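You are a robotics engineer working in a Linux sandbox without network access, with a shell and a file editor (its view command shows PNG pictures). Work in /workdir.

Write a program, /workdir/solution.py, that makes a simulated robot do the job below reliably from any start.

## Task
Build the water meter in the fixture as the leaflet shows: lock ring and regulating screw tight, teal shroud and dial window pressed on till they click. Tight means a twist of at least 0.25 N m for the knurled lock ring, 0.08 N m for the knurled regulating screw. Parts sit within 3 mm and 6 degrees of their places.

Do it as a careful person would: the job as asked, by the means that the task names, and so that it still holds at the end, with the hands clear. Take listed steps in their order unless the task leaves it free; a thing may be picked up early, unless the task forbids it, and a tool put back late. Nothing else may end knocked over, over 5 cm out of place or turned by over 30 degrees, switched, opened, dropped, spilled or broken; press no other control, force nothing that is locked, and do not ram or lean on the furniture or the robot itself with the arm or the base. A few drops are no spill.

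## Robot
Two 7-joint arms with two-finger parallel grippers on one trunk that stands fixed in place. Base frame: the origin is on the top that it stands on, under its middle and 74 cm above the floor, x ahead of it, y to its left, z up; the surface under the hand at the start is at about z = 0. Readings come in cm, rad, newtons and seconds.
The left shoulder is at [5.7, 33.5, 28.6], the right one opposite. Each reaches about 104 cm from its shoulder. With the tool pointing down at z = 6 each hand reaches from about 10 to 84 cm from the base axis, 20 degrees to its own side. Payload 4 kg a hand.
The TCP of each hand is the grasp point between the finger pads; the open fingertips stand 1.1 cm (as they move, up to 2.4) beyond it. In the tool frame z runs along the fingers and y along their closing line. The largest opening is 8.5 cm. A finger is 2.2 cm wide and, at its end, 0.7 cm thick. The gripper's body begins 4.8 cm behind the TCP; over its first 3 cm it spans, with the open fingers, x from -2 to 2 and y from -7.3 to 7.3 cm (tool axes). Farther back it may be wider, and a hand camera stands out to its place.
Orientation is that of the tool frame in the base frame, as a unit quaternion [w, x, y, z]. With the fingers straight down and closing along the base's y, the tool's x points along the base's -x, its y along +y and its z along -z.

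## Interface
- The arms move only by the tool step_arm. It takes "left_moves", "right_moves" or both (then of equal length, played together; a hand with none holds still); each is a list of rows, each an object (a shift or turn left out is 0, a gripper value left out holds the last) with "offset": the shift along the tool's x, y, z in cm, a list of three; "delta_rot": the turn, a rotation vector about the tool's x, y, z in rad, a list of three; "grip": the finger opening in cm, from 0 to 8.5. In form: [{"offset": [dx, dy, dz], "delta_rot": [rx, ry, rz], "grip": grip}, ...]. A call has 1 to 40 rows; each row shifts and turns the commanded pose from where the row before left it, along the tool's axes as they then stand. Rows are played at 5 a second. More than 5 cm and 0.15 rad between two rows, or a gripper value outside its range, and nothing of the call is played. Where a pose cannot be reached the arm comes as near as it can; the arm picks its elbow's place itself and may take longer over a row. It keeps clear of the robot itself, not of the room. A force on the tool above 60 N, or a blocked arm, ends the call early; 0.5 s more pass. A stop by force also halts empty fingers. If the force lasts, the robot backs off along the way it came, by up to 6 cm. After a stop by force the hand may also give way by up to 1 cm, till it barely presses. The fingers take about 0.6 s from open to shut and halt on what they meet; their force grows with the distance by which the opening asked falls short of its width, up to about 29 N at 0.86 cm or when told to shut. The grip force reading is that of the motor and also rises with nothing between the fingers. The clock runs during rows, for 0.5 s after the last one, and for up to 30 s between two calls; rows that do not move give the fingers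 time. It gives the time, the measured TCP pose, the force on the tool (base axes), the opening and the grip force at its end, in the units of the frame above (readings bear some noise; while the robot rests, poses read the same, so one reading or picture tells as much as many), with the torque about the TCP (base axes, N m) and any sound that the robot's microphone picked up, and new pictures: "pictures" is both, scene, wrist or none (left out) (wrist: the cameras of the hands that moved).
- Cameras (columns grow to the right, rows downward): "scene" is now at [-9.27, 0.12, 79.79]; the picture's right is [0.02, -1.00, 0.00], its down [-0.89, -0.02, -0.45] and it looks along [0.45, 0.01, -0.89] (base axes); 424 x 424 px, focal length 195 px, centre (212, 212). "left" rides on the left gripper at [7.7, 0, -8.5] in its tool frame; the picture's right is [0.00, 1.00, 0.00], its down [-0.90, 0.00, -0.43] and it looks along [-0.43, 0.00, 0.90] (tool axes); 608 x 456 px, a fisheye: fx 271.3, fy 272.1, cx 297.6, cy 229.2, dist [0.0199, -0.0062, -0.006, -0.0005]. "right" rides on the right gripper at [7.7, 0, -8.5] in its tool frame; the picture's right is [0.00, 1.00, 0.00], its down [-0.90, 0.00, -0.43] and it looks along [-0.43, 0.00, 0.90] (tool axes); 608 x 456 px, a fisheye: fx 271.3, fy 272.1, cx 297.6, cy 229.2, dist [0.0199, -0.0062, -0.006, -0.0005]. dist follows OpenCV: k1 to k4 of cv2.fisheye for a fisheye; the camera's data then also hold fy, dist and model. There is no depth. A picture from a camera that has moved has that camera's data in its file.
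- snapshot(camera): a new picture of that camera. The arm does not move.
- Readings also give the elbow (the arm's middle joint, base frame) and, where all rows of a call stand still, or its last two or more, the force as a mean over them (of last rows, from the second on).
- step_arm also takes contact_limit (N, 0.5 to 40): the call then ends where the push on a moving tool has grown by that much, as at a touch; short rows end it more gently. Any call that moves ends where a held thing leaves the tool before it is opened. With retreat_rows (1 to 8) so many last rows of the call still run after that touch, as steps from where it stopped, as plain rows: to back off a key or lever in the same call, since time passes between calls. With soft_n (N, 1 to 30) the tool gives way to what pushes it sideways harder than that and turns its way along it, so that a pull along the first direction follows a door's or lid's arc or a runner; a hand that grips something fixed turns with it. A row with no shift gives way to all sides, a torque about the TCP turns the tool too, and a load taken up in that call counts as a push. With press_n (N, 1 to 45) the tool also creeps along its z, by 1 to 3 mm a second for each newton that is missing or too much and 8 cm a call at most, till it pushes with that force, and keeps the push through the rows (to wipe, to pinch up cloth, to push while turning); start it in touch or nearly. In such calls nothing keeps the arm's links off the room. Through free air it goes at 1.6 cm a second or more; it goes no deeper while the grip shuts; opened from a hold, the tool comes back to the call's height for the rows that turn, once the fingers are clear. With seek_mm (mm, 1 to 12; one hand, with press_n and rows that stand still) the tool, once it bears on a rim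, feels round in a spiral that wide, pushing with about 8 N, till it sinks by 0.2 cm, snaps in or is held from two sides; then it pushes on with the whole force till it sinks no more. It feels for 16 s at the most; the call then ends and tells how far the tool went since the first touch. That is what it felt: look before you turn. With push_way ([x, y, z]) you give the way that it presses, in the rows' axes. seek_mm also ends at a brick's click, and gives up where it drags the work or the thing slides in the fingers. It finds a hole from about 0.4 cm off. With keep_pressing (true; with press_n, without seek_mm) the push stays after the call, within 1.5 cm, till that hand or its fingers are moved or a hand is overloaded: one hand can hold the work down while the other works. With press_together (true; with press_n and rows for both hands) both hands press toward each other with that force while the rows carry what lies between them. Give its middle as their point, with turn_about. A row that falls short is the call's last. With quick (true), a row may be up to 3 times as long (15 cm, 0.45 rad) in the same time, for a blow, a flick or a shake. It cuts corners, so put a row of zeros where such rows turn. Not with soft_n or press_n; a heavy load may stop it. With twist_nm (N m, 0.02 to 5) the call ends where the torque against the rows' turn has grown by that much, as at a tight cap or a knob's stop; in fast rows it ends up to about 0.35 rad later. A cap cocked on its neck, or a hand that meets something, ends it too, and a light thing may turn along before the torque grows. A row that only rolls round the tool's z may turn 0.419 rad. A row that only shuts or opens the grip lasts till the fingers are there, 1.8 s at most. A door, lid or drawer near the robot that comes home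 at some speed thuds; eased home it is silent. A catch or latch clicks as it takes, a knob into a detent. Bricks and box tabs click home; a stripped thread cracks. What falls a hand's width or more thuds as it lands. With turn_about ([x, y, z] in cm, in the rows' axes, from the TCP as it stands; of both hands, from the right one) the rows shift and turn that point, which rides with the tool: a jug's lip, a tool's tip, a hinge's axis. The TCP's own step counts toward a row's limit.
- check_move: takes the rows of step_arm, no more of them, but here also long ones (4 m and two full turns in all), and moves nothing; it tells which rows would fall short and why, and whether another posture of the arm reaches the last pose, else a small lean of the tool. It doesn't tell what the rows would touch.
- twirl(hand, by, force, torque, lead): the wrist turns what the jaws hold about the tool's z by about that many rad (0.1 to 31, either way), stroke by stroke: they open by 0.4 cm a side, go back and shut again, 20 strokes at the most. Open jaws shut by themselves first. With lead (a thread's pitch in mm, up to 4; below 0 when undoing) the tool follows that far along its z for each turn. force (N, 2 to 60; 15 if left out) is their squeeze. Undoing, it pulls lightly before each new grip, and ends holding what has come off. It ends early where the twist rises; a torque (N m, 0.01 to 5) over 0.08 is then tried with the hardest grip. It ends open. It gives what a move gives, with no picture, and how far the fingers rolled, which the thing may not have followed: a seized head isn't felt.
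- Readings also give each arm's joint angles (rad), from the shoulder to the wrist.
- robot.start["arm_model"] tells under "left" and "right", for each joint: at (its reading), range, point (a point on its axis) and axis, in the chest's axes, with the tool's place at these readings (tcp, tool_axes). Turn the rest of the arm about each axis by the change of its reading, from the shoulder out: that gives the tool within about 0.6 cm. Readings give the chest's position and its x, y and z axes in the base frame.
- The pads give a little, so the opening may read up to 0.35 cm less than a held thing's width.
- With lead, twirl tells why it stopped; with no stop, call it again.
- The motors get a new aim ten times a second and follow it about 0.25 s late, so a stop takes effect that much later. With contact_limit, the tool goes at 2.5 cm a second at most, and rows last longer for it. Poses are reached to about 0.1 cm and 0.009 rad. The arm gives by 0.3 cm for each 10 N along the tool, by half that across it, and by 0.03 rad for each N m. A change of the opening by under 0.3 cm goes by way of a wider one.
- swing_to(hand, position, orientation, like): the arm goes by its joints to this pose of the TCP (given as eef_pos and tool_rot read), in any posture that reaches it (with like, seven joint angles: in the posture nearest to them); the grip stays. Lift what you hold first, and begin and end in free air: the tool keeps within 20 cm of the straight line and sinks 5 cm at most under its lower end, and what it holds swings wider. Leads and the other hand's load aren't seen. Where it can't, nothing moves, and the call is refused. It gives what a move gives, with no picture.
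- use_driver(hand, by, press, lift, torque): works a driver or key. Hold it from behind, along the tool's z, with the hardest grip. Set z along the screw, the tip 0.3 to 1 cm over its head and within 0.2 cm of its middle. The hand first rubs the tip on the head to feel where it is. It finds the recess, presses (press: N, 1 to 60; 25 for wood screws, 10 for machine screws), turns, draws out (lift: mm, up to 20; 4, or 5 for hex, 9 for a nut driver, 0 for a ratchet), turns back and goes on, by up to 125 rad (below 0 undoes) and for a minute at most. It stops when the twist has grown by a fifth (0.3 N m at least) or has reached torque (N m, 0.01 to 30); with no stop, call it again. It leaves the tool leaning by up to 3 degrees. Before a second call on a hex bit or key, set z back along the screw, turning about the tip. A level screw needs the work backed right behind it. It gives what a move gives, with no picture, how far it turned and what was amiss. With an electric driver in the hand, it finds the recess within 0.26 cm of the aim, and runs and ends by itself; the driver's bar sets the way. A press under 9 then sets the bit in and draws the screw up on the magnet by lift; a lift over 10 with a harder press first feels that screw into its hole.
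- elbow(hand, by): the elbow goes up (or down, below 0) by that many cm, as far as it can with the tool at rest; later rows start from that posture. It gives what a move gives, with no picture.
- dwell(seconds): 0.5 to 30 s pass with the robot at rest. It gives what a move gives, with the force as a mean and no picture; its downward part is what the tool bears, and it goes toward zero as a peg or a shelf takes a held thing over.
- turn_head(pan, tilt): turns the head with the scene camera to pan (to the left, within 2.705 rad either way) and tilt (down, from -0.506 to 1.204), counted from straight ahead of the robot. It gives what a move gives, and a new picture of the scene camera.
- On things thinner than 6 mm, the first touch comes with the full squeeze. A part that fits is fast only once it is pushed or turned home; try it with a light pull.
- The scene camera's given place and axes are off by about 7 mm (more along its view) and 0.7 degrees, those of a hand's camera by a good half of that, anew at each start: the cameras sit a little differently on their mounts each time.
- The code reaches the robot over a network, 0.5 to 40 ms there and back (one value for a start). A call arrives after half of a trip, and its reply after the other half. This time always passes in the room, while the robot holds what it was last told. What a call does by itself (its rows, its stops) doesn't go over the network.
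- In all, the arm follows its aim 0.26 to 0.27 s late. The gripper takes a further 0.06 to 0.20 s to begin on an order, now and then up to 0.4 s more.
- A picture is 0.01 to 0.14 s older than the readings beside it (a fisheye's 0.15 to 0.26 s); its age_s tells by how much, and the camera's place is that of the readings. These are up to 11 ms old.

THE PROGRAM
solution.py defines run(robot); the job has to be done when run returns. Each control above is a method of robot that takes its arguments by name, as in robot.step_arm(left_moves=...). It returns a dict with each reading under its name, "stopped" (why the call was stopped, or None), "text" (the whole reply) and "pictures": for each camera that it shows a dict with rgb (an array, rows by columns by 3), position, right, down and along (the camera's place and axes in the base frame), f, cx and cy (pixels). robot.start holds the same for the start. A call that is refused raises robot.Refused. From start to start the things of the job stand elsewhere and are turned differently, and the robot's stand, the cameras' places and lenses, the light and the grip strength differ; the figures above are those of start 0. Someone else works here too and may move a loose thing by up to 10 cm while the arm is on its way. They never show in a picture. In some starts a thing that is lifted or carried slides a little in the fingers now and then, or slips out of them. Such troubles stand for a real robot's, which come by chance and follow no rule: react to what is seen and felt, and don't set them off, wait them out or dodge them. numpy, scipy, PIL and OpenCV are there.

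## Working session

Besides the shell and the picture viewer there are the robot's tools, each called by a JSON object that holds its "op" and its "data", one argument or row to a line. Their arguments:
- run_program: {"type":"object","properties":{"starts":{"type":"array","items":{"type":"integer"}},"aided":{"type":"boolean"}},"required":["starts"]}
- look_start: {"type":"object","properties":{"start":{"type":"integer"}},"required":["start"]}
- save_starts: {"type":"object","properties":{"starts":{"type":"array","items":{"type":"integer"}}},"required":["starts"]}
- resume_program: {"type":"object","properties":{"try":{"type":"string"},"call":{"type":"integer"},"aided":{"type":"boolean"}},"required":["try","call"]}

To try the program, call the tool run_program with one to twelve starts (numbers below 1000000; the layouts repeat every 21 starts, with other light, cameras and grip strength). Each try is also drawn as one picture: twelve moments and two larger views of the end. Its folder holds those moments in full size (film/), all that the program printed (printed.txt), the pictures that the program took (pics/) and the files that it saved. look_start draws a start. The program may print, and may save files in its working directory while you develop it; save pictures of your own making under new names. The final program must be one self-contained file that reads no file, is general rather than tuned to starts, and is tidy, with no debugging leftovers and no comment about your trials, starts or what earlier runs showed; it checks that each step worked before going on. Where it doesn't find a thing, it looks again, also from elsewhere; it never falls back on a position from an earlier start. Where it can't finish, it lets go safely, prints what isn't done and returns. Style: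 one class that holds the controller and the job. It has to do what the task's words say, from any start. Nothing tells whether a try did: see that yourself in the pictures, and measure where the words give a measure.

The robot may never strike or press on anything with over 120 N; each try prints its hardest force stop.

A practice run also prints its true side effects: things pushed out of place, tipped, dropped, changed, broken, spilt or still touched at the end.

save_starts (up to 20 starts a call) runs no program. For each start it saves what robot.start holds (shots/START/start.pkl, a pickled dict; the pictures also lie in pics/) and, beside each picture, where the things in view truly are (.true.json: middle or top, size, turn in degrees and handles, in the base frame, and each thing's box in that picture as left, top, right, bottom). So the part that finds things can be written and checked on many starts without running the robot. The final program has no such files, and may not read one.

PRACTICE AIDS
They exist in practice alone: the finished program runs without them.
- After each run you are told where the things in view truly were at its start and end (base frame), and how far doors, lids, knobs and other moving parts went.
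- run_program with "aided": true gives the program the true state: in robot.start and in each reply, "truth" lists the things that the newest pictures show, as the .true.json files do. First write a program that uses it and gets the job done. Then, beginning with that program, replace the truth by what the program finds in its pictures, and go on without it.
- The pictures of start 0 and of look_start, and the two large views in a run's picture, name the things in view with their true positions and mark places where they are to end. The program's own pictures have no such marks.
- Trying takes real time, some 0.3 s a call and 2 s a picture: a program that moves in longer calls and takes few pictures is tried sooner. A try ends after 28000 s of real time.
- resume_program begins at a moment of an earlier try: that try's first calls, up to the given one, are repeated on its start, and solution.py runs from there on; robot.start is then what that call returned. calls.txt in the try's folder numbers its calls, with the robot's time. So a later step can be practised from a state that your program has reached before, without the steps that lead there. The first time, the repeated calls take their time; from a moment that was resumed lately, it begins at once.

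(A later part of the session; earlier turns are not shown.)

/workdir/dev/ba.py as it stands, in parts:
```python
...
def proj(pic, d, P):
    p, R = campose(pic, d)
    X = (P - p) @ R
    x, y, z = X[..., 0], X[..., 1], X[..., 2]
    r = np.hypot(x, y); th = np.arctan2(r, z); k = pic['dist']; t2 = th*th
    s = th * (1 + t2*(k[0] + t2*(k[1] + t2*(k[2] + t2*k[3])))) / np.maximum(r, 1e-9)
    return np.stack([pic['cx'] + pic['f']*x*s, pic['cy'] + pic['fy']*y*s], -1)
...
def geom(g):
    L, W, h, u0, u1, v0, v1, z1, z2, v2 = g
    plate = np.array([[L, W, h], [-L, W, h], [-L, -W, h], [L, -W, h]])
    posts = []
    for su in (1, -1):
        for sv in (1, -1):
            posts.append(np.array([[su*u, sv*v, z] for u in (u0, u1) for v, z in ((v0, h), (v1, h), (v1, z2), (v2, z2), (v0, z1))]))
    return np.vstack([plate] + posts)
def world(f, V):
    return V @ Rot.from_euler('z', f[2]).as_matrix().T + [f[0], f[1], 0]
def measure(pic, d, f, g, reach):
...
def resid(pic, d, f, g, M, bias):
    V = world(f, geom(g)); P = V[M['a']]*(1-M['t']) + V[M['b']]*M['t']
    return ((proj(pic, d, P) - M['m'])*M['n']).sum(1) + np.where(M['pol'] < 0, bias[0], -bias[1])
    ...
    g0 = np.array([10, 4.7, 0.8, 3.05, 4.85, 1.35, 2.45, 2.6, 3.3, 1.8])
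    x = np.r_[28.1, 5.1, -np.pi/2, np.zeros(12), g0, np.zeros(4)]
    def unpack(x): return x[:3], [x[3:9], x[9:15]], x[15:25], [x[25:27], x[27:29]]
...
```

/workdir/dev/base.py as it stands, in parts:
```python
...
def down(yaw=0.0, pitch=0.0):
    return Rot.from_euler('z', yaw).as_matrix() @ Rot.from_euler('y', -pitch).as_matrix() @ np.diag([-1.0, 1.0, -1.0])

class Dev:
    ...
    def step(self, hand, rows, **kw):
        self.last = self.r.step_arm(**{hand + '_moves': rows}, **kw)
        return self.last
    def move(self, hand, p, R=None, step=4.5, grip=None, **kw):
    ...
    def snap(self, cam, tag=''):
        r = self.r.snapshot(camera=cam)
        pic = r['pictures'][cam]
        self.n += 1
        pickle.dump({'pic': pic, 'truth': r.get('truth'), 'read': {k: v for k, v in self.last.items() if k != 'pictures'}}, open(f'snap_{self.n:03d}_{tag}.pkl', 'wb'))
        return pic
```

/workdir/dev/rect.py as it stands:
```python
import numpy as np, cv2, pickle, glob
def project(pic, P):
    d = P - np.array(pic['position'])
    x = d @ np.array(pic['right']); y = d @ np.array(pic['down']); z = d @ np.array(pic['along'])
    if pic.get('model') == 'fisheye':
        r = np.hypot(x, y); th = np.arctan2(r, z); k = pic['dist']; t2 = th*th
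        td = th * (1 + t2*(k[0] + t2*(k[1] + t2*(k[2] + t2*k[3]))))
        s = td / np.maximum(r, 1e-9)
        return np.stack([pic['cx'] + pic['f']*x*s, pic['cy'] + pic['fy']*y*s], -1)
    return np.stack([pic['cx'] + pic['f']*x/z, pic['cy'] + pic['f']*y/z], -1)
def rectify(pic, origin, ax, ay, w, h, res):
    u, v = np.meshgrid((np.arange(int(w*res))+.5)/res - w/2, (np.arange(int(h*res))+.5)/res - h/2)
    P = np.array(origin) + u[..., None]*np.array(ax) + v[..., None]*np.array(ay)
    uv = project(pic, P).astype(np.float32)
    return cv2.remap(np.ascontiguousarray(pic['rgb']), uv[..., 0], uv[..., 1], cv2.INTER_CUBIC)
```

```bash
cd /workdir; cat > dev/ba2.py <<'EOF'
from ba import *
fs = sorted(glob.glob('runs/006_start0/snap*cal*.pkl'))
pics = [pickle.load(open(f, 'rb'))['pic'] for f in fs]; hand = [0 if 'left' in f else 1 for f in fs]
f, D, g = pickle.load(open('dev/cal0.pkl', 'rb'))
ims=[]
for i in (0,1,4,7):
    p=pics[i]; M=measure(p,D[hand[i]],f,g,4)
    im=cv2.resize(p['rgb'],None,fx=2.5,fy=2.5,interpolation=cv2.INTER_CUBIC)
    V = world(f, geom(g)); P = V[M['a']]*(1-M['t']) + V[M['b']]*M['t']
    for q,m in zip(proj(p,D[hand[i]],P),M['m']):
        cv2.circle(im,tuple(((q+.5)*2.5).astype(int)),1,(255,0,0),-1); cv2.circle(im,tuple(((m+.5)*2.5).astype(int)),1,(0,0,255),-1)
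    ims.append(im[200:800,350:1150])
cv2.imwrite('pics/a.png',np.vstack([np.hstack(ims[:2]),np.hstack(ims[2:])])[...,::-1])
EOF
cd /workdir; PYTHONPATH=dev python3 dev/ba2.py
```

```text
Traceback (most recent call last):
  File "/workdir/dev/ba2.py", line 1, in <module>
    from ba import *
  File "/workdir/dev/ba.py", line 2, in <module>
    import numpy as np, cv2, pickle, glob
ModuleNotFoundError: No module named 'cv2'
```

View /workdir/pics/a.png

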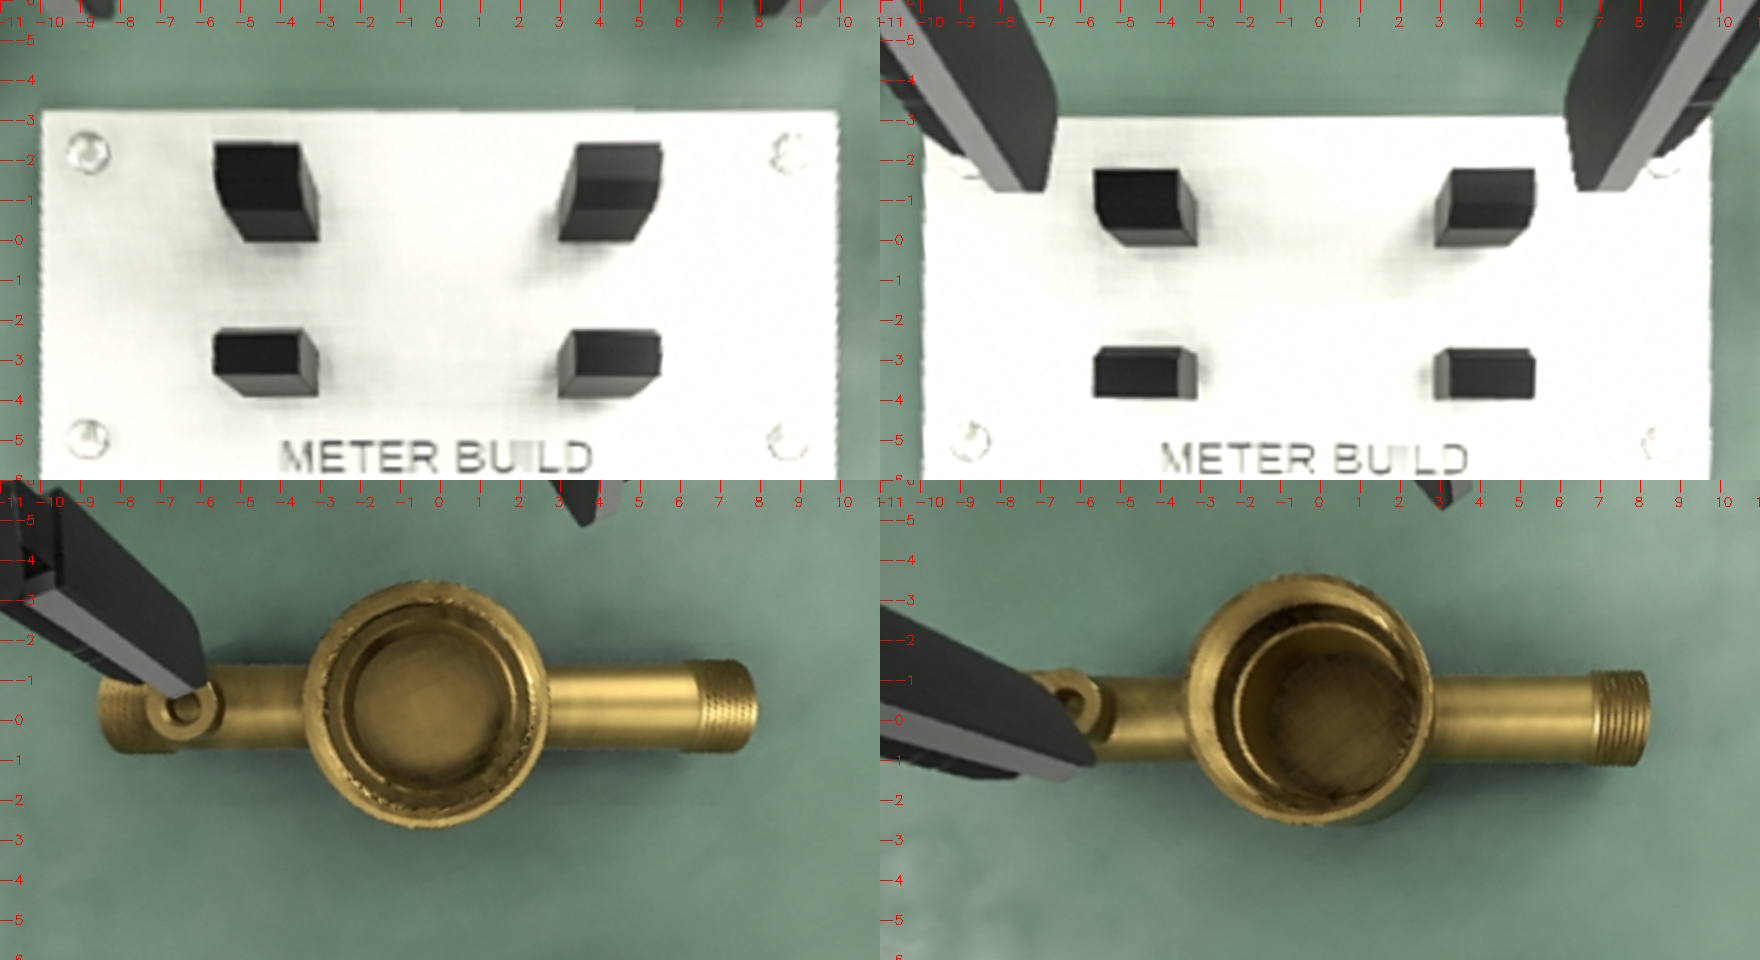

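```bash
cd /workdir; python3 dev/ba2.py
```

```text
(no output)
```

View /workdir/pics/a.png

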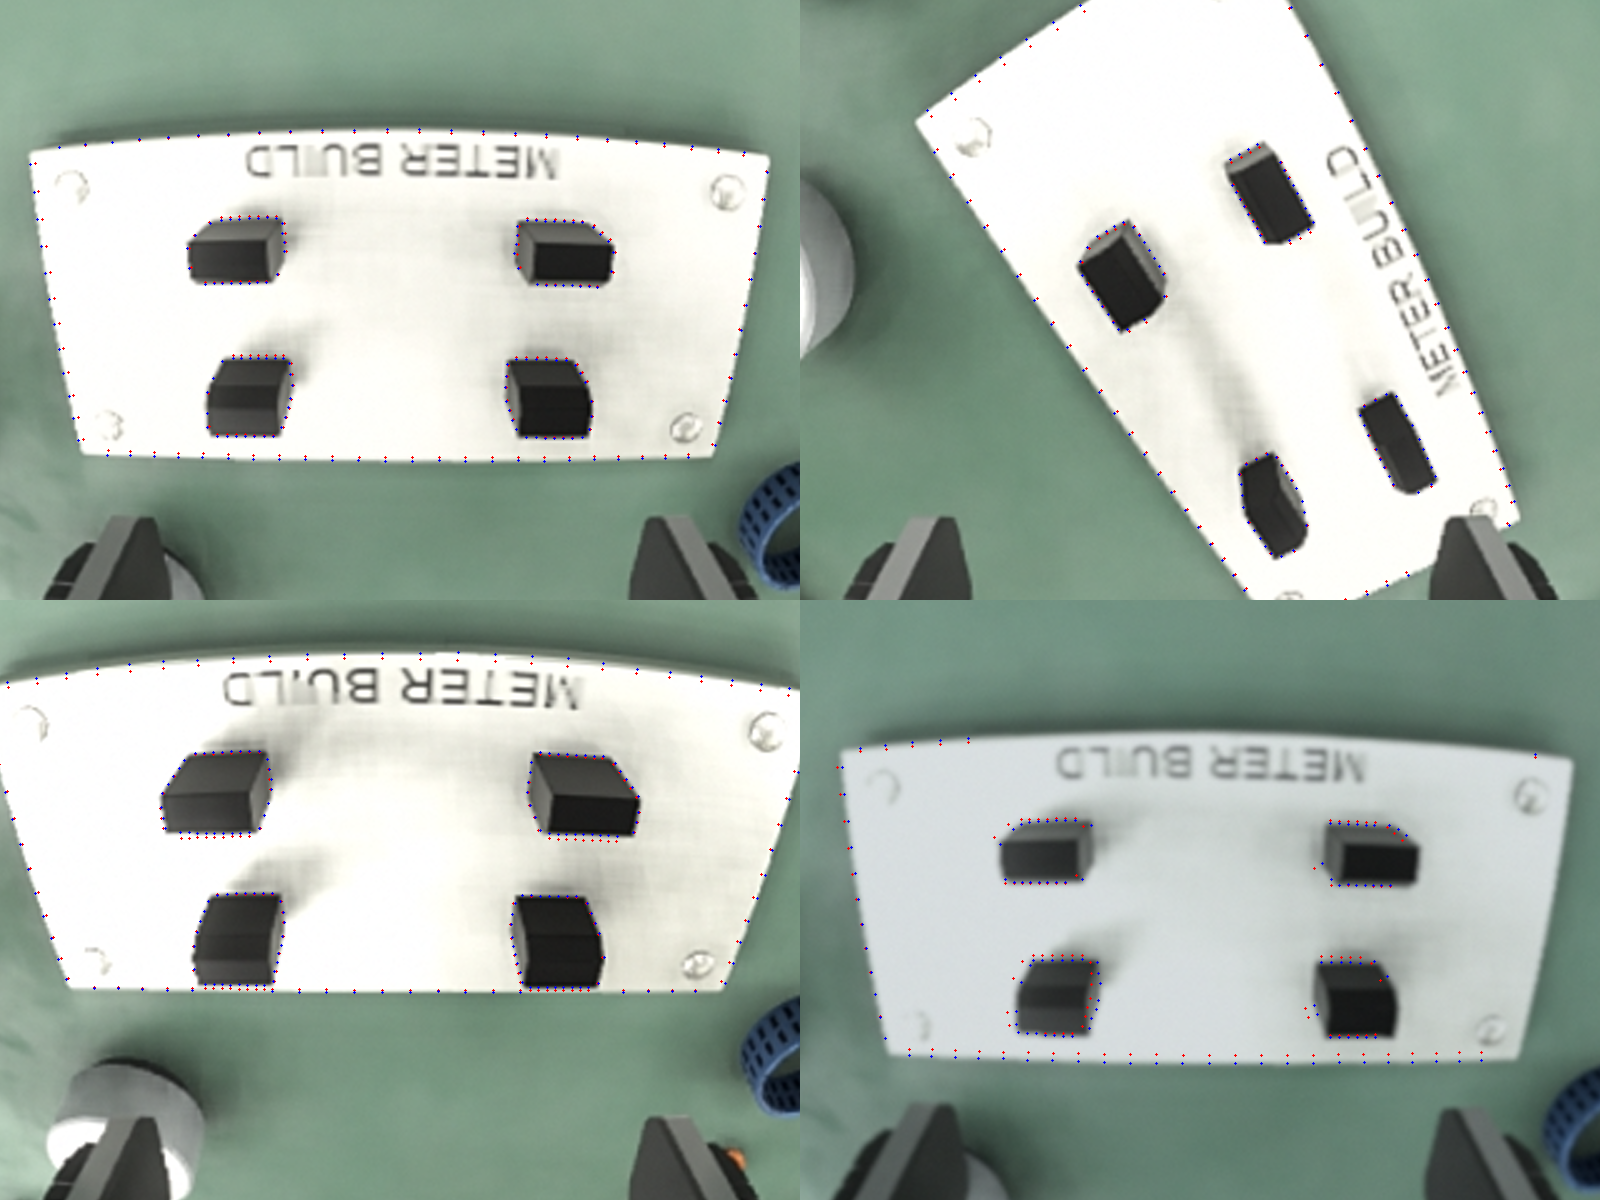

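```bash
cd /workdir; cat > dev/t4.py <<'EOF'
def run(robot):
    d = Dev(robot)
    c = np.array([28, 5, 1.5])
    for hand, home in (('left', [30, 30, 25]), ('right', [35, -25, 25])):
        d.move(hand, [30, 5 + (15 if hand == 'left' else -15), 22], down())
        for yaw, pitch, z in [(0, 0, 9), (60, 0, 9), (-60, 0, 9), (0, -20, 7), (0, 15, 9), (0, 0, 20), (-100 if hand == 'left' else 100, 0, 7)]:
            R = down(np.radians(yaw), np.radians(pitch))
            d.move(hand, [c[0], c[1], z], R)
            a = d.snap(hand, f'early_{hand}')
            d.last = robot.dwell(seconds=0.6)
            b = d.snap(hand, f'cal_{hand}')
            print(a['position'], b['position'], a['along'], b['along'], np.abs(a['rgb'].astype(float) - b['rgb']).mean())
        d.move(hand, home, down())
EOF
cat dev/base.py dev/t4.py > solution.py
```

```text
(no output)
```

{"op": "run_program", "data": {
  "starts": [0]
}}

```text
start 0: the program ran to its end; ended at 58 s after 60 calls; force stops 0; side effects: none; picture: runs/007_start0/film.png
truly, at the start (base frame, cm): brass meter body middle [22.0, 31.8, 1.8], turned -113.0 degrees; blue strainer ring middle [35.0, 18.9, 0.9], turned -53.0 degrees; black measuring chamber middle [34.9, 26.6, 0.9], turned -83.0 degrees; white impeller middle [35.3, 34.0, 1.4], turned -101.0 degrees; orange chamber cover middle [42.7, 17.8, 0.7], turned -93.0 degrees; red seal ring middle [41.9, 33.7, 1.0], turned -99.0 degrees; brass sealing plate middle [19.2, -11.2, 0.7], turned -78.0 degrees; steel shield ring middle [22.2, -22.2, 0.5], turned -79.0 degrees; dial register middle [37.7, -4.0, 1.6], turned -96.0 degrees; knurled lock ring middle [33.4, -31.2, 1.1], turned -78.0 degrees; teal shroud middle [30.9, -12.1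, 1.4], turned -93.0 degrees; white dial window middle [49.2, -12.0, 0.7], turned -64.0 degrees; knurled regulating screw middle [42.0, -24.0, 1.8], turned -90.0 degrees; leaflet middle [57.7, 18.2, 13.3], turned -91.0 degrees
truly, at the end (base frame, cm): brass meter body middle [22.0, 31.8, 1.8], turned -113.0 degrees; blue strainer ring middle [35.0, 18.9, 0.9], turned -53.0 degrees; black measuring chamber middle [34.9, 26.6, 0.9], turned -83.0 degrees; white impeller middle [35.3, 34.0, 1.4], turned -101.0 degrees; orange chamber cover middle [42.7, 17.8, 0.7], turned -93.0 degrees; red seal ring middle [41.9, 33.7, 1.0], turned -99.0 degrees; brass sealing plate middle [19.2, -11.2, 0.7], turned -78.0 degrees; steel shield ring middle [22.2, -22.2, 0.5], turned -79.0 degrees; dial register middle [37.7, -4.0, 1.6], turned -96.0 degrees; knurled lock ring middle [33.4, -31.2, 1.1], turned -78.0 degrees; teal shroud middle [30.9, -12.1, 1.4], turned -93.0 degrees; white dial window middle [49.2, -12.0, 0.7], turned -64.0 degrees; knurled regulating screw middle [42.0, -24.0, 1.8], turned -90.0 degrees; leaflet middle [57.7, 18.2, 13.3], turned -91.0 degrees
2  0.  ] [ 0.003 -0.001  0.004] F [-0.2, -1.2, 0.5] w 8.52 t 17.8 None
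[18.33  4.88 15.25] [18.33  4.89 15.21] [ 0.6502  0.0052 -0.7598] [ 0.6505  0.0061 -0.7595] 7.148804199369037
move left [28.  5. 20.] err [ 0.01 -0.02 -0.14] [-0.008 -0.006 -0.004] F [-0.7, 0.1, 0.1] w 8.52 t 20.3 None
[20.34  4.99 28.36] [20.34  4.93 28.37] [ 0.434  -0.0086 -0.9008] [ 0.4322 -0.0064 -0.9018] 8.236078649199754
move left [28.  5.  7.] err [0.   0.16 0.16] [0.002 0.001 0.002] F [-0.9, -0.3, 0.0] w 8.52 t 24.6 None
[29.38 12.65 15.74] [29.33 12.67 15.76] [-0.076  -0.4217 -0.9035] [-0.0736 -0.422  -0.9035] 3.8958393447983997
move left [30 30 25] err [-0.08 -0.02 -0.16] [ 0.    -0.002 -0.006] F [-0.2, -0.6, -1.0] w 8.52 t 29.1 None
move right [ 30 -10  22] err [0.   0.17 0.14] [-0.002 -0.004  0.   ] F [0.0, 0.3, 0.4] w 8.54 t 31.0 None
move right [28.  5.  9.] err [-0.03 -0.1  -0.05] [ 0.     0.006 -0.002] F [0.0, -0.1, 0.5] w 8.54 t 32.7 None
[20.39  4.97 17.54] [20.4   4.95 17.54] [ 4.249e-01 -3.000e-04 -9.052e-01] [ 4.254e-01  9.000e-04 -9.049e-01] 6.866409616420437
move right [28.  5.  9.] err [-0.07  0.01 -0.07] [0.    0.    0.002] F [-0.4, -0.3, -1.1] w 8.54 t 36.0 None
[24.13 -1.57 17.45] [24.1  -1.54 17.46] [ 0.2134  0.373  -0.9029] [ 0.2147  0.3726 -0.9028] 2.7017086988304095
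move right [28.  5.  9.] err [ 0.01  0.03 -0.05] [-0.002  0.001 -0.002] F [0.2, -0.6, 0.1] w 8.54 t 40.8 None
[24.26 11.81 17.47] [24.26 11.79 17.47] [ 0.2127 -0.3753 -0.9022] [ 0.2141 -0.3747 -0.9021] 7.376612274930748
move right [28.  5.  7.] err [ 0.   -0.13 -0.02] [ 0.006  0.001 -0.001] F [-0.3, -0.2, 0.6] w 8.54 t 44.1 None
[23.71  4.93 17.64] [23.69  4.97 17.64] [ 0.095   0.0036 -0.9954] [ 0.0957  0.002  -0.9954] 13.431465691366574
move right [28.  5.  9.] err [0.09 0.08 0.02] [ 0.002 -0.001 -0.002] F [-0.6, 0.1, 0.1] w 8.54 t 46.9 None
[18.49  5.18 15.28] [18.47  5.18 15.27] [ 0.6499 -0.0011 -0.76  ] [ 0.6496 -0.001  -0.7602] 12.111255386272699
move right [28.  5. 20.] err [-0.06 -0.08 -0.01] [ 0.006 -0.002  0.006] F [0.0, 0.1, -0.5] w 8.54 t 49.3 None
[20.3   4.89 28.5 ] [20.33  4.95 28.48] [ 0.432   0.0067 -0.9019] [ 0.4312  0.0039 -0.9023] 6.547746662434595
move right [28.  5.  7.] err [-0.04  0.02  0.05] [-0.01   0.003 -0.002] F [0.2, -0.1, -0.6] w 8.54 t 53.6 None
[29.35 -2.39 15.64] [29.31 -2.4  15.66] [-0.0769  0.4151 -0.9066] [-0.0748  0.4157 -0.9065] 3.4068679786088025
move right [ 35 -25  25] err [-0.02 -0.05 -0.08] [ 0.002 -0.004 -0.004] F [0.3, -1.2, -0.2] w 8.54 t 58.0 None
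```

```bash
cd /workdir; grep -v ^move $(ls -d runs/* | tail -1)/printed.txt | cut -c1-200; sed -i 's/006_start0/007_start0/' dev/ba.py dev/ba2.py; sed -i 's/28.1, 5.1/27.5, 5.0/; s/g0 = np.array(.*/g0 = np.array([9.5, 4.5, 1.0, 2.9, 4.7, 1.3, 2.4, 2.9, 3.4, 1.6])/' dev/ba.py; python3 dev/ba.py
```

```text
[20.24  4.97 17.5 ] [20.3   4.9  17.57] [ 0.4273  0.0051 -0.9042] [ 4.297e-01  5.000e-04 -9.030e-01] 5.40718658625731
[24.36 -1.6  17.57] [24.38 -1.6  17.56] [ 0.2146  0.3692 -0.9043] [ 0.2146  0.3694 -0.9042] 14.070474809556787
[24.12 11.53 17.55] [24.1  11.52 17.59] [ 0.2148 -0.3752 -0.9017] [ 0.2167 -0.3742 -0.9017] 5.645319954216682
[23.66  5.04 17.65] [23.73  5.   17.65] [ 9.650e-02  5.000e-04 -9.953e-01] [ 9.570e-02 -6.000e-04 -9.954e-01] 6.049343307556171
[18.33  4.88 15.25] [18.33  4.89 15.21] [ 0.6502  0.0052 -0.7598] [ 0.6505  0.0061 -0.7595] 7.148804199369037
[20.34  4.99 28.36] [20.34  4.93 28.37] [ 0.434  -0.0086 -0.9008] [ 0.4322 -0.0064 -0.9018] 8.236078649199754
[29.38 12.65 15.74] [29.33 12.67 15.76] [-0.076  -0.4217 -0.9035] [-0.0736 -0.422  -0.9035] 3.8958393447983997
[20.39  4.97 17.54] [20.4   4.95 17.54] [ 4.249e-01 -3.000e-04 -9.052e-01] [ 4.254e-01  9.000e-04 -9.049e-01] 6.866409616420437
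[24.13 -1.57 17.45] [24.1  -1.54 17.46] [ 0.2134  0.373  -0.9029] [ 0.2147  0.3726 -0.9028] 2.7017086988304095
[24.26 11.81 17.47] [24.26 11.79 17.47] [ 0.2127 -0.3753 -0.9022] [ 0.2141 -0.3747 -0.9021] 7.376612274930748
[23.71  4.93 17.64] [23.69  4.97 17.64] [ 0.095   0.0036 -0.9954] [ 0.0957  0.002  -0.9954] 13.431465691366574
[18.49  5.18 15.28] [18.47  5.18 15.27] [ 0.6499 -0.0011 -0.76  ] [ 0.6496 -0.001  -0.7602] 12.111255386272699
[20.3   4.89 28.5 ] [20.33  4.95 28.48] [ 0.432   0.0067 -0.9019] [ 0.4312  0.0039 -0.9023] 6.547746662434595
[29.35 -2.39 15.64] [29.31 -2.4  15.66] [-0.0769  0.4151 -0.9066] [-0.0748  0.4157 -0.9065] 3.4068679786088025
0 2089 0.326
1 2189 0.326
2 2235 0.326
3 2283 0.327
4 2280 0.331
5 2244 0.32
[27.55   5.006 -1.571] -90.01369314486651
[-0.162 -0.363  0.511] [ 0.039  0.428 -0.082]
[-0.092 -0.106  0.38 ] [ 0.457  0.016 -0.608]
[9.384 4.409 1.104 2.777 4.584 1.24  2.386 2.833 3.363 1.557] [array([0.341, 0.822]), array([0.453, 1.048])]
0 178 0.277 [-0.012 -0.032 -0.001]
0 163 0.563 [-0.036 -0.037  0.001]
0 158 0.375 [ 0.018 -0.061  0.   ]
0 163 0.315 [-0.007 -0.038 -0.001]
0 169 0.257 [ 0.006 -0.021  0.002]
0 114 0.197 [-0.004 -0.002  0.   ]
0 184 0.394 [ 0.011 -0.079  0.001]
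1 173 0.228 [0.004 0.022 0.001]
1 155 0.221 [ 0.011  0.067 -0.001]
1 150 0.482 [-0.03   0.081 -0.002]
1 161 0.245 [0.002 0.046 0.   ]
1 174 0.33 [-0.018  0.035 -0.   ]
1 113 0.157 [-0.001 -0.026  0.   ]
1 175 0.42 [ 0.019  0.079 -0.001]
```

```bash
cd /workdir; cat > dev/ba3.py <<'EOF'
from ba import *
import ba
np.set_printoptions(precision=3, suppress=True, linewidth=200)
def world6(f, V):
    return V @ Rot.from_euler('xyz', [f[4], f[5], f[2]]).as_matrix().T + [f[0], f[1], f[3]]
ba.world = world6
f0, D0, g0 = pickle.load(open('dev/cal0.pkl', 'rb'))
for kind in ('cal','early'):
  for h, hn in enumerate(('left', 'right')):
   for intr in (0, 1):
    pics = [pickle.load(open(f, 'rb'))['pic'] for f in sorted(glob.glob(f'runs/007_start0/snap*{kind}_{hn}.pkl'))]
    x = np.r_[f0, 0, 0, 0, D0[h], g0, 0, 0, 0, 0, 0, 0]
    def P(p, x):
        q = dict(p); q['f'] = p['f'] + x[24]; q['fy'] = p['fy'] + x[24]; q['cx'] = p['cx'] + x[25]; q['cy'] = p['cy'] + x[26]; q['dist'] = p['dist'] + np.array([x[27]*0.01, 0, 0, 0]); return q
    for it, reach in enumerate([4, 3, 2.5]):
        Ms = [measure(P(p, x), x[6:12], x[:6], x[12:22], reach) for p in pics]
        def fun(x):
            return np.concatenate([resid(P(p, x), x[6:12], x[:6], x[12:22], M, x[22:24]) for p, M in zip(pics, Ms)] + [(x[12:22]-g0)*0.3, x[22:24], x[3:4]*100, x[24:]*(0.1 if intr else 100)])
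        s = least_squares(fun, x, loss='soft_l1', f_scale=0.4); x = s.x
    print(kind, hn, np.median(np.abs(fun(x))).round(3), x[:6], '\n  D', x[6:9], np.degrees(x[9:12]), '\n  g', x[12:22], x[22:])
    if kind == 'cal':
      print('  ', [np.median(np.abs(resid(P(p, x), x[6:12], x[:6], x[12:22], M, x[22:24]))).round(2) for p, M in zip(pics, Ms)])
EOF
python3 dev/ba3.py
```

```text
cal left 0.147 [27.529  4.937 -1.569 -0.    -0.001 -0.001] 
  D [-0.155 -0.399  0.453] [-0.003  0.283 -0.253] 
  g [9.436 4.443 1.102 2.808 4.603 1.258 2.391 2.799 3.327 1.561] [ 0.046  0.583  0.    -0.    -0.    -0.   ]
   [np.float64(0.14), np.float64(0.15), np.float64(0.16), np.float64(0.14), np.float64(0.16), np.float64(0.14), np.float64(0.16)]
cal left 0.134 [27.529  4.938 -1.569 -0.    -0.001 -0.001] 
  D [-0.164 -0.409  0.299] [ 0.464 -0.013 -0.259] 
  g [9.499 4.489 1.085 2.814 4.618 1.259 2.4   2.775 3.306 1.563] [-0.491  0.592  2.217 -1.526 -2.194 -0.401]
   [np.float64(0.16), np.float64(0.14), np.float64(0.14), np.float64(0.14), np.float64(0.15), np.float64(0.07), np.float64(0.14)]
cal right 0.153 [27.538  5.088 -1.574 -0.    -0.001  0.001] 
  D [-0.129 -0.145  0.366] [ 0.439  0.246 -0.412] 
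  g [9.448 4.449 1.046 2.804 4.608 1.259 2.392 2.809 3.281 1.607] [ 0.152  0.901  0.    -0.    -0.     0.   ]
   [np.float64(0.21), np.float64(0.22), np.float64(0.13), np.float64(0.15), np.float64(0.13), np.float64(0.11), np.float64(0.14)]
cal right 0.15 [27.538  5.087 -1.574 -0.    -0.001  0.   ] 
  D [-0.131 -0.152  0.284] [ 0.749  0.052 -0.42 ] 
  g [9.477 4.472 1.035 2.809 4.616 1.261 2.397 2.795 3.268 1.62 ] [-0.106  0.892  1.025 -0.926 -1.486  0.123]
   [np.float64(0.21), np.float64(0.21), np.float64(0.13), np.float64(0.15), np.float64(0.11), np.float64(0.11), np.float64(0.15)]
early left 0.434 [27.579  4.918 -1.575  0.    -0.     0.   ] 
  D [-0.156 -0.259  0.51 ] [-0.041  0.161  0.138] 
  g [9.263 4.356 1.265 2.75  4.543 1.217 2.377 2.84  3.499 1.562] [ 0.62   0.856  0.    -0.    -0.     0.   ]
early left 0.328 [27.577  4.93  -1.576  0.     0.003  0.004] 
  D [-0.223 -0.283 -0.467] [0.204 0.478 0.249] 
  g [9.607 4.584 1.128 2.791 4.64  1.223 2.44  2.821 3.449 1.608] [-1.749  1.121 13.348  0.488 -0.508 -2.079]
early right 0.355 [27.595  5.114 -1.59   0.     0.004  0.01 ] 
  D [-0.058 -0.24   0.36 ] [-0.607  0.109  0.735] 
  g [9.117 4.251 1.56  2.783 4.469 1.277 2.292 3.151 3.65  1.515] [ 1.429  0.099  0.     0.    -0.     0.   ]
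early right 0.364 [27.586  5.112 -1.59   0.     0.002  0.01 ] 
  D [-0.114 -0.328 -0.075] [0.411 1.283 0.768] 
  g [9.356 4.397 1.443 2.816 4.544 1.292 2.332 3.011 3.545 1.544] [ 0.305  0.156  5.655  4.692 -5.205 -2.338]
```

```bash
cd /workdir; cat > dev/t5.py <<'EOF'
def tip(w): return np.interp(w, [0, 1, 2, 3, 4, 5, 6, 7, 8.5], [2.41, 2.43, 2.41, 2.35, 2.26, 2.1, 1.9, 1.62, 1.1])
def run(robot):
    d = Dev(robot)
    T = {t['name']: t for t in robot.start['truth']}
    cam = np.array([7.7, 0, -8.5])
    S = np.array([32, 2, 22.])
    def shot(h, tag):
        d.last = robot.dwell(seconds=0.6); d.snap(h, tag)
    for hand, other, sg, parts in (('right', 'left', 1, [('knurled lock ring', 6, 1.2), ('dial register', 5.1, 2.2), ('teal shroud', 6, 2), ('white dial window', 5.8, .5), ('knurled regulating screw', 1.7, 1.8), ('brass sealing plate', 2.7, .5), ('steel shield ring', 4.1, .4)]),
                                   ('left', 'right', -1, [('orange chamber cover', 2.0, .6), ('white impeller', 1.0, 2.0), ('black measuring chamber', 3.8, 1.2)])):
        d.move(hand, [35, -sg * 20, 25], down())
        R = down(np.radians(-90 * sg), np.radians(68))
        d.move(other, S + [0, sg * 19, -3.5] - R @ cam, R)
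        for n, w, zt in parts:
            c = np.array(T[n]['centre']); z = zt + tip(w)
            tag = n.split()[-1] + n.split()[0]
            d.move(hand, [c[0], c[1], z + 5], down(), grip=8.5)
            shot(hand, tag + '_above')
            d.move(hand, [c[0], c[1], z + 5], down(), grip=min(w + 1.6, 8.5))
            d.move(hand, [c[0], c[1], z], down(), step=1.5)
            d.step(hand, [{'grip': 0}])
            print(n, d.last[hand + '_width'], d.last[hand + '_grasp_force'])
            shot(hand, tag + '_grip')
            d.move(hand, [c[0], c[1], 14], down())
            d.move(hand, S, down(np.radians(80 * sg)))
            shot(other, tag + '_side')
            d.snap(hand, tag + '_held')
            d.move(hand, [c[0], c[1], 14], down())
            d.move(hand, [c[0], c[1], z + 1], down())
            d.move(hand, [c[0], c[1], z], down(), step=0.2, contact_limit=4)
            d.step(hand, [{'grip': min(w + 1.6, 8.5)}])
            d.move(hand, [c[0], c[1], 14], down())
        d.move(other, [35, sg * 25, 25], down())
EOF
cat dev/base.py dev/t5.py > solution.py
```

```text
(no output)
```

{"op": "run_program", "data": {
  "starts": [0],
  "aided": true
}}

```text
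start 0: the program ran to its end; ended at 226 s after 186 calls; force stops 0; side effects: none; picture: runs/008_start0/film.png
truly, at the start (base frame, cm): brass meter body middle [22.0, 31.8, 1.8], turned -113.0 degrees; blue strainer ring middle [35.0, 18.9, 0.9], turned -53.0 degrees; black measuring chamber middle [34.9, 26.6, 0.9], turned -83.0 degrees; white impeller middle [35.3, 34.0, 1.4], turned -101.0 degrees; orange chamber cover middle [42.7, 17.8, 0.7], turned -93.0 degrees; red seal ring middle [41.9, 33.7, 1.0], turned -99.0 degrees; brass sealing plate middle [19.2, -11.2, 0.7], turned -78.0 degrees; steel shield ring middle [22.2, -22.2, 0.5], turned -79.0 degrees; dial register middle [37.7, -4.0, 1.6], turned -96.0 degrees; knurled lock ring middle [33.4, -31.2, 1.1], turned -78.0 degrees; teal shroud middle [30.9, -12.1, 1.4], turned -93.0 degrees; white dial window middle [49.2, -12.0, 0.7], turned -64.0 degrees; knurled regulating screw middle [42.0, -24.0, 1.8], turned -90.0 degrees; leaflet middle [57.7, 18.2, 13.3], turned -91.0 degrees
truly, at the end (base frame, cm): brass meter body middle [22.0, 31.8, 1.8], turned -113.0 degrees; blue strainer ring middle [35.0, 18.9, 0.9], turned -53.0 degrees; black measuring chamber middle [35.2, 26.8, 0.9], turned -84.0 degrees; white impeller middle [35.2, 34.0, 1.4], turned -101.0 degrees; orange chamber cover middle [42.9, 17.8, 0.7], turned -93.0 degrees; red seal ring middle [41.9, 33.7, 1.0], turned -99.0 degrees; brass sealing plate middle [19.2, -11.2, 0.7], turned -78.0 degrees; steel shield ring middle [22.2, -22.2, 0.5], turned -79.0 degrees; dial register middle [37.5, -4.0, 1.6], turned -96.0 degrees; knurled lock ring middle [33.5, -31.0, 1.1], turned -78.0 degrees; teal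 shroud middle [30.9, -11.9, 1.4], turned -93.0 degrees; white dial window middle [48.8, -12.4, 0.7], turned -63.0 degrees; knurled regulating screw middle [42.0, -24.1, 1.8], turned -90.0 degrees; leaflet middle [57.7, 18.2, 13.3], turned -91.0 degrees
   -0.006] F [-0.9, -0.3, -0.3] w 1.96 t 180.8 None
move left [42.7  17.8   3.01] err [ 0.09 -0.04  0.11] [-0.006  0.     0.006] F [0.4, -1.0, -1.2] w 1.96 t 182.5 None
move left [42.7 17.8 14. ] err [ 0.   -0.11 -0.01] [ 0.002 -0.006  0.004] F [-0.2, 0.7, -0.2] w 3.62 t 184.8 None
move left [35.3  34.    9.43] err [-0.15  0.12  0.11] [ 0.     0.002 -0.002] F [-0.7, -0.2, -0.9] w 8.49 t 186.4 None
move left [35.3  34.    9.43] err [0.02 0.   0.  ] [-0.006  0.004 -0.002] F [-0.3, 0.1, -0.3] w 2.64 t 188.8 None
move left [35.3  34.    4.43] err [ 0.01 -0.14  0.05] [ 0.004 -0.004 -0.002] F [-0.1, -0.4, -0.1] w 2.64 t 190.2 None
white impeller 0.93 28.7
move left [35.3 34.  14. ] err [ 0.14  0.12 -0.13] [ 0.002 -0.002 -0.002] F [0.2, 0.1, -0.5] w 0.93 t 193.6 None
move left [32.  2. 22.] err [ 0.15 -0.12  0.25] [0.003 0.    0.002] F [-0.1, -0.4, 1.0] w 0.93 t 196.2 None
move left [35.3 34.  14. ] err [ 0.12  0.   -0.07] [0.004 0.002 0.004] F [-0.5, 0.5, 0.0] w 0.93 t 199.9 None
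move left [35.3  34.    5.43] err [ 0.14 -0.07  0.11] [ 0.002 -0.004 -0.008] F [-0.7, -0.9, 0.6] w 0.93 t 200.9 None
move left [35.3  34.    4.43] err [-0.13  0.01  0.05] [ 0.    -0.004  0.002] F [-0.3, -1.2, 1.4] w 0.93 t 202.6 None
move left [35.3 34.  14. ] err [ 0.03  0.07 -0.09] [-0.002 -0.006  0.002] F [0.2, -0.7, 0.0] w 2.56 t 204.7 None
move left [34.9  26.6   8.48] err [-0.08 -0.05 -0.03] [ 0.002 -0.002  0.004] F [0.2, -0.6, 0.3] w 8.53 t 205.9 None
move left [34.9  26.6   8.48] err [ 0.02 -0.01  0.11] [-0.002 -0.002 -0.004] F [-0.6, 0.0, 0.2] w 5.46 t 208.3 None
move left [34.9  26.6   3.48] err [-0.26 -0.03 -0.11] [-0.002  0.006 -0.006] F [-0.8, -0.3, -0.3] w 5.46 t 209.7 None
black measuring chamber 3.78 28.5
move left [34.9 26.6 14. ] err [0.08 0.01 0.16] [-0.002 -0.004 -0.002] F [-0.7, 0.3, -0.3] w 3.78 t 213.5 None
move left [32.  2. 22.] err [-0.19  0.2   0.01] [0.003 0.    0.002] F [-0.8, -0.4, -1.2] w 3.78 t 216.0 None
move left [34.9 26.6 14. ] err [ 0.26 -0.33 -0.12] [-0.008  0.004  0.   ] F [0.1, 1.0, 0.9] w 3.78 t 219.8 None
move left [34.9  26.6   4.48] err [-0.12  0.02  0.04] [ 0.004 -0.002 -0.002] F [0.5, 0.3, 0.3] w 3.78 t 220.9 None
move left [34.9  26.6   3.48] err [ 0.07  0.18 -0.07] [ 0.004 -0.002 -0.002] F [0.4, 0.5, 0.2] w 3.78 t 222.7 None
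move left [34.9 26.6 14. ] err [-0.02  0.    0.25] [ 0.     0.    -0.002] F [-0.8, 0.6, -0.5] w 5.44 t 224.8 None
move right [ 35 -25  25] err [0.04 0.11 0.18] [0.008 0.    0.004] F [0.6, 0.3, 0.2] w 5.67 t 226.1 None
```

```bash
cd /workdir; R=$(ls -d runs/* | tail -1); grep -v "None$" $R/printed.txt | cut -c1-200; python3 -c "
import sys; sys.path.insert(0,'dev')
from rect import *
fs=sorted(glob.glob('$R/snap*side.pkl'))
c=[]
for f in fs:
    d=pickle.load(open(f,'rb')); pic=d['pic']; h='right' if pic['position'][1]>2 else 'left'
    p=np.array(d['read'][h+'_eef_pos'])
    im=rectify(pic,p+[0,0,-2.5],[1,0,0],[0,0,-1],8,6,50)
    for i in range(9): cv2.line(im,(i*50,0),(i*50,8),(255,0,0)); cv2.line(im,(0,i*50),(8,i*50),(255,0,0))
    c.append(im)
c+=[c[0]*0]*(12-len(c))
cv2.imwrite('pics/b.png',np.vstack([np.hstack(c[0:4]),np.hstack(c[4:8]),np.hstack(c[8:12])])[...,::-1])
"
```

```text
knurled lock ring 5.89 28.7
move right [ 33.4 -31.2   3.1] err [0.04 0.2  0.07] [0.004 0.    0.   ] F [-0.3, 0.0, -1.9] w 5.89 t 24.6 stopped in row 7 (right hand): the force on the tool changed by as much as was asked; the comm
dial register 5.04 28.6
move right [37.7  -4.    4.28] err [-0.18  0.05  0.11] [-0.002 -0.002 -0.002] F [-1.0, -0.7, 0.4] w 5.04 t 47.2 stopped in row 6 (right hand): the force on the tool changed by as much as was asked; th
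teal shroud 5.94 28.8
white dial window 5.8 28.9
move right [ 49.2  -12.     3.44] err [-0.02 -0.06  5.44] [ 0.     0.006 -0.004] F [0.3, -0.2, -2.0] w 0.02 t 86.9 stopped in row 3 (right hand): the held thing left the tool; the commanded pose is no
move right [ 49.2  -12.     2.44] err [-0.01 -0.05  1.23] [ 0.     0.002 -0.002] F [-0.8, -1.1, 0.8] w 0.02 t 93.2 stopped in row 29 (right hand): the force on the tool changed by as much as was asked
knurled regulating screw 1.7 28.7
brass sealing plate 2.67 28.9
steel shield ring 0.0 23.0
orange chamber cover 1.96 28.7
white impeller 0.93 28.7
black measuring chamber 3.78 28.5
```

View /workdir/pics/b.png

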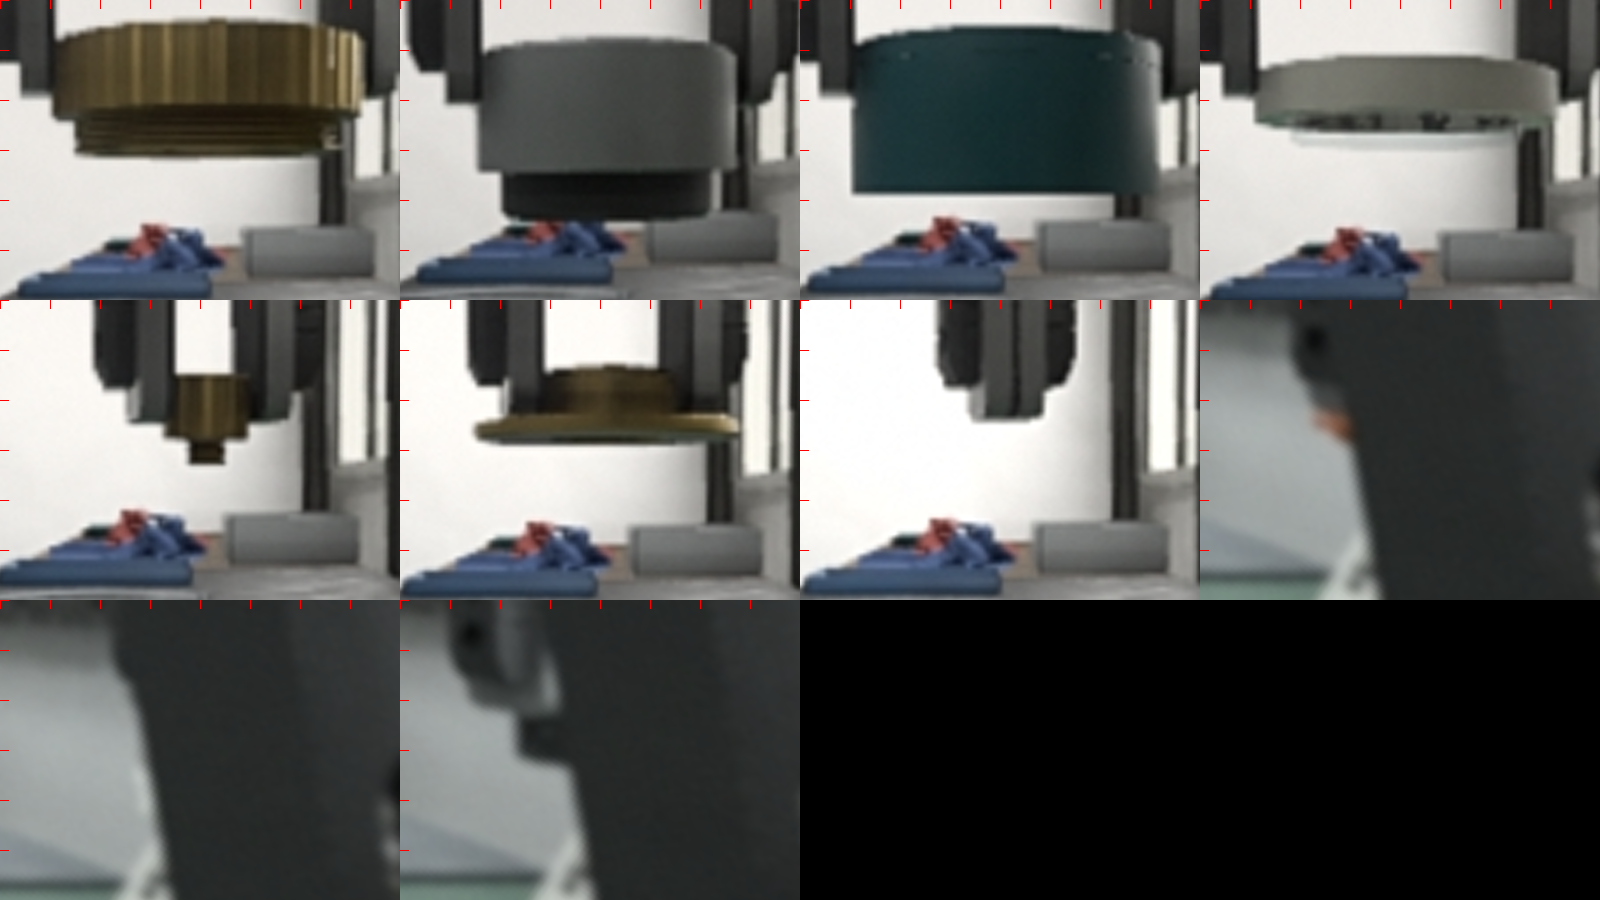

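```bash
cd /workdir; R=$(ls -d runs/* | tail -1); grep -n -B4 -A3 "steel shield\|left the tool" $R/printed.txt | cut -c1-220; python3 -c "
import sys; sys.path.insert(0,'dev')
from rect import *
fs=sorted(glob.glob('$R/snap*grip.pkl'))
c=[]
for f in fs:
    d=pickle.load(open(f,'rb')); pic=d['pic']
    c.append(cv2.resize(pic['rgb'][170:390,190:410],None,fx=1.6,fy=1.6,interpolation=cv2.INTER_CUBIC))
cv2.imwrite('pics/b.png',np.vstack([np.hstack(c[0:5]),np.hstack(c[5:10])])[...,::-1])
"
```

```text
36-white dial window 5.8 28.9
37-move right [ 49.2 -12.   14. ] err [ 0.12 -0.13 -0.01] [ 0.     0.    -0.004] F [-0.2, 0.2, 0.4] w 5.8 t 79.3 None
38-move right [32.  2. 22.] err [ 0.02 -0.07  0.09] [0.004 0.001 0.002] F [0.8, 0.0, -0.4] w 5.78 t 82.0 None
39-move right [ 49.2 -12.   14. ] err [-0.1   0.07 -0.04] [-0.002 -0.002  0.   ] F [1.2, -0.3, 0.0] w 5.09 t 85.8 None
40:move right [ 49.2  -12.     3.44] err [-0.02 -0.06  5.44] [ 0.     0.006 -0.004] F [0.3, -0.2, -2.0] w 0.02 t 86.9 stopped in row 3 (right hand): the held thing left the tool; the commanded pose is now the measured on
41-move right [ 49.2  -12.     2.44] err [-0.01 -0.05  1.23] [ 0.     0.002 -0.002] F [-0.8, -1.1, 0.8] w 0.02 t 93.2 stopped in row 29 (right hand): the force on the tool changed by as much as was asked; the commanded p
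42-move right [ 49.2 -12.   14. ] err [-0.1  -0.11  0.13] [ 0.004 -0.006 -0.006] F [-0.4, 0.0, 0.0] w 7.45 t 96.0 None
43-move right [ 42.   -24.     9.22] err [0.16 0.03 0.01] [0.002 0.002 0.006] F [0.6, -0.4, -0.1] w 8.51 t 97.5 None
--
62-move right [ 19.2 -11.2  14. ] err [ 0.17 -0.09 -0.08] [ 0.002 -0.002 -0.004] F [0.5, -0.1, -0.3] w 4.32 t 137.2 None
63-move right [ 22.2  -22.2    7.64] err [-0.19  1.78  1.21] [-0.008  0.006  0.006] F [-0.4, -0.5, -1.0] w 8.5 t 140.5 None
64-move right [ 22.2  -22.2    7.64] err [-0.09  1.61  1.09] [-0.008  0.006  0.006] F [0.2, -0.2, -0.1] w 5.7 t 142.9 None
65-move right [ 22.2  -22.2    2.64] err [0.   1.61 5.58] [-0.006  0.016  0.006] F [0.1, -0.1, -0.1] w 5.7 t 143.7 None
66:steel shield ring 0.0 23.0
67-move right [ 22.2 -22.2  14. ] err [-0.23  0.08 -0.01] [-0.002  0.     0.002] F [0.0, -0.7, 0.5] w 0.0 t 146.9 None
68-move right [32.  2. 22.] err [ 0.1  -0.14 -0.07] [-0.007 -0.001 -0.002] F [-1.0, -0.8, -0.3] w 0.0 t 149.5 None
69-move right [ 22.2 -22.2  14. ] err [ 0.16  0.16 -0.15] [ 0.002 -0.004 -0.002] F [-0.3, 0.2, -0.4] w 0.0 t 153.2 None
```

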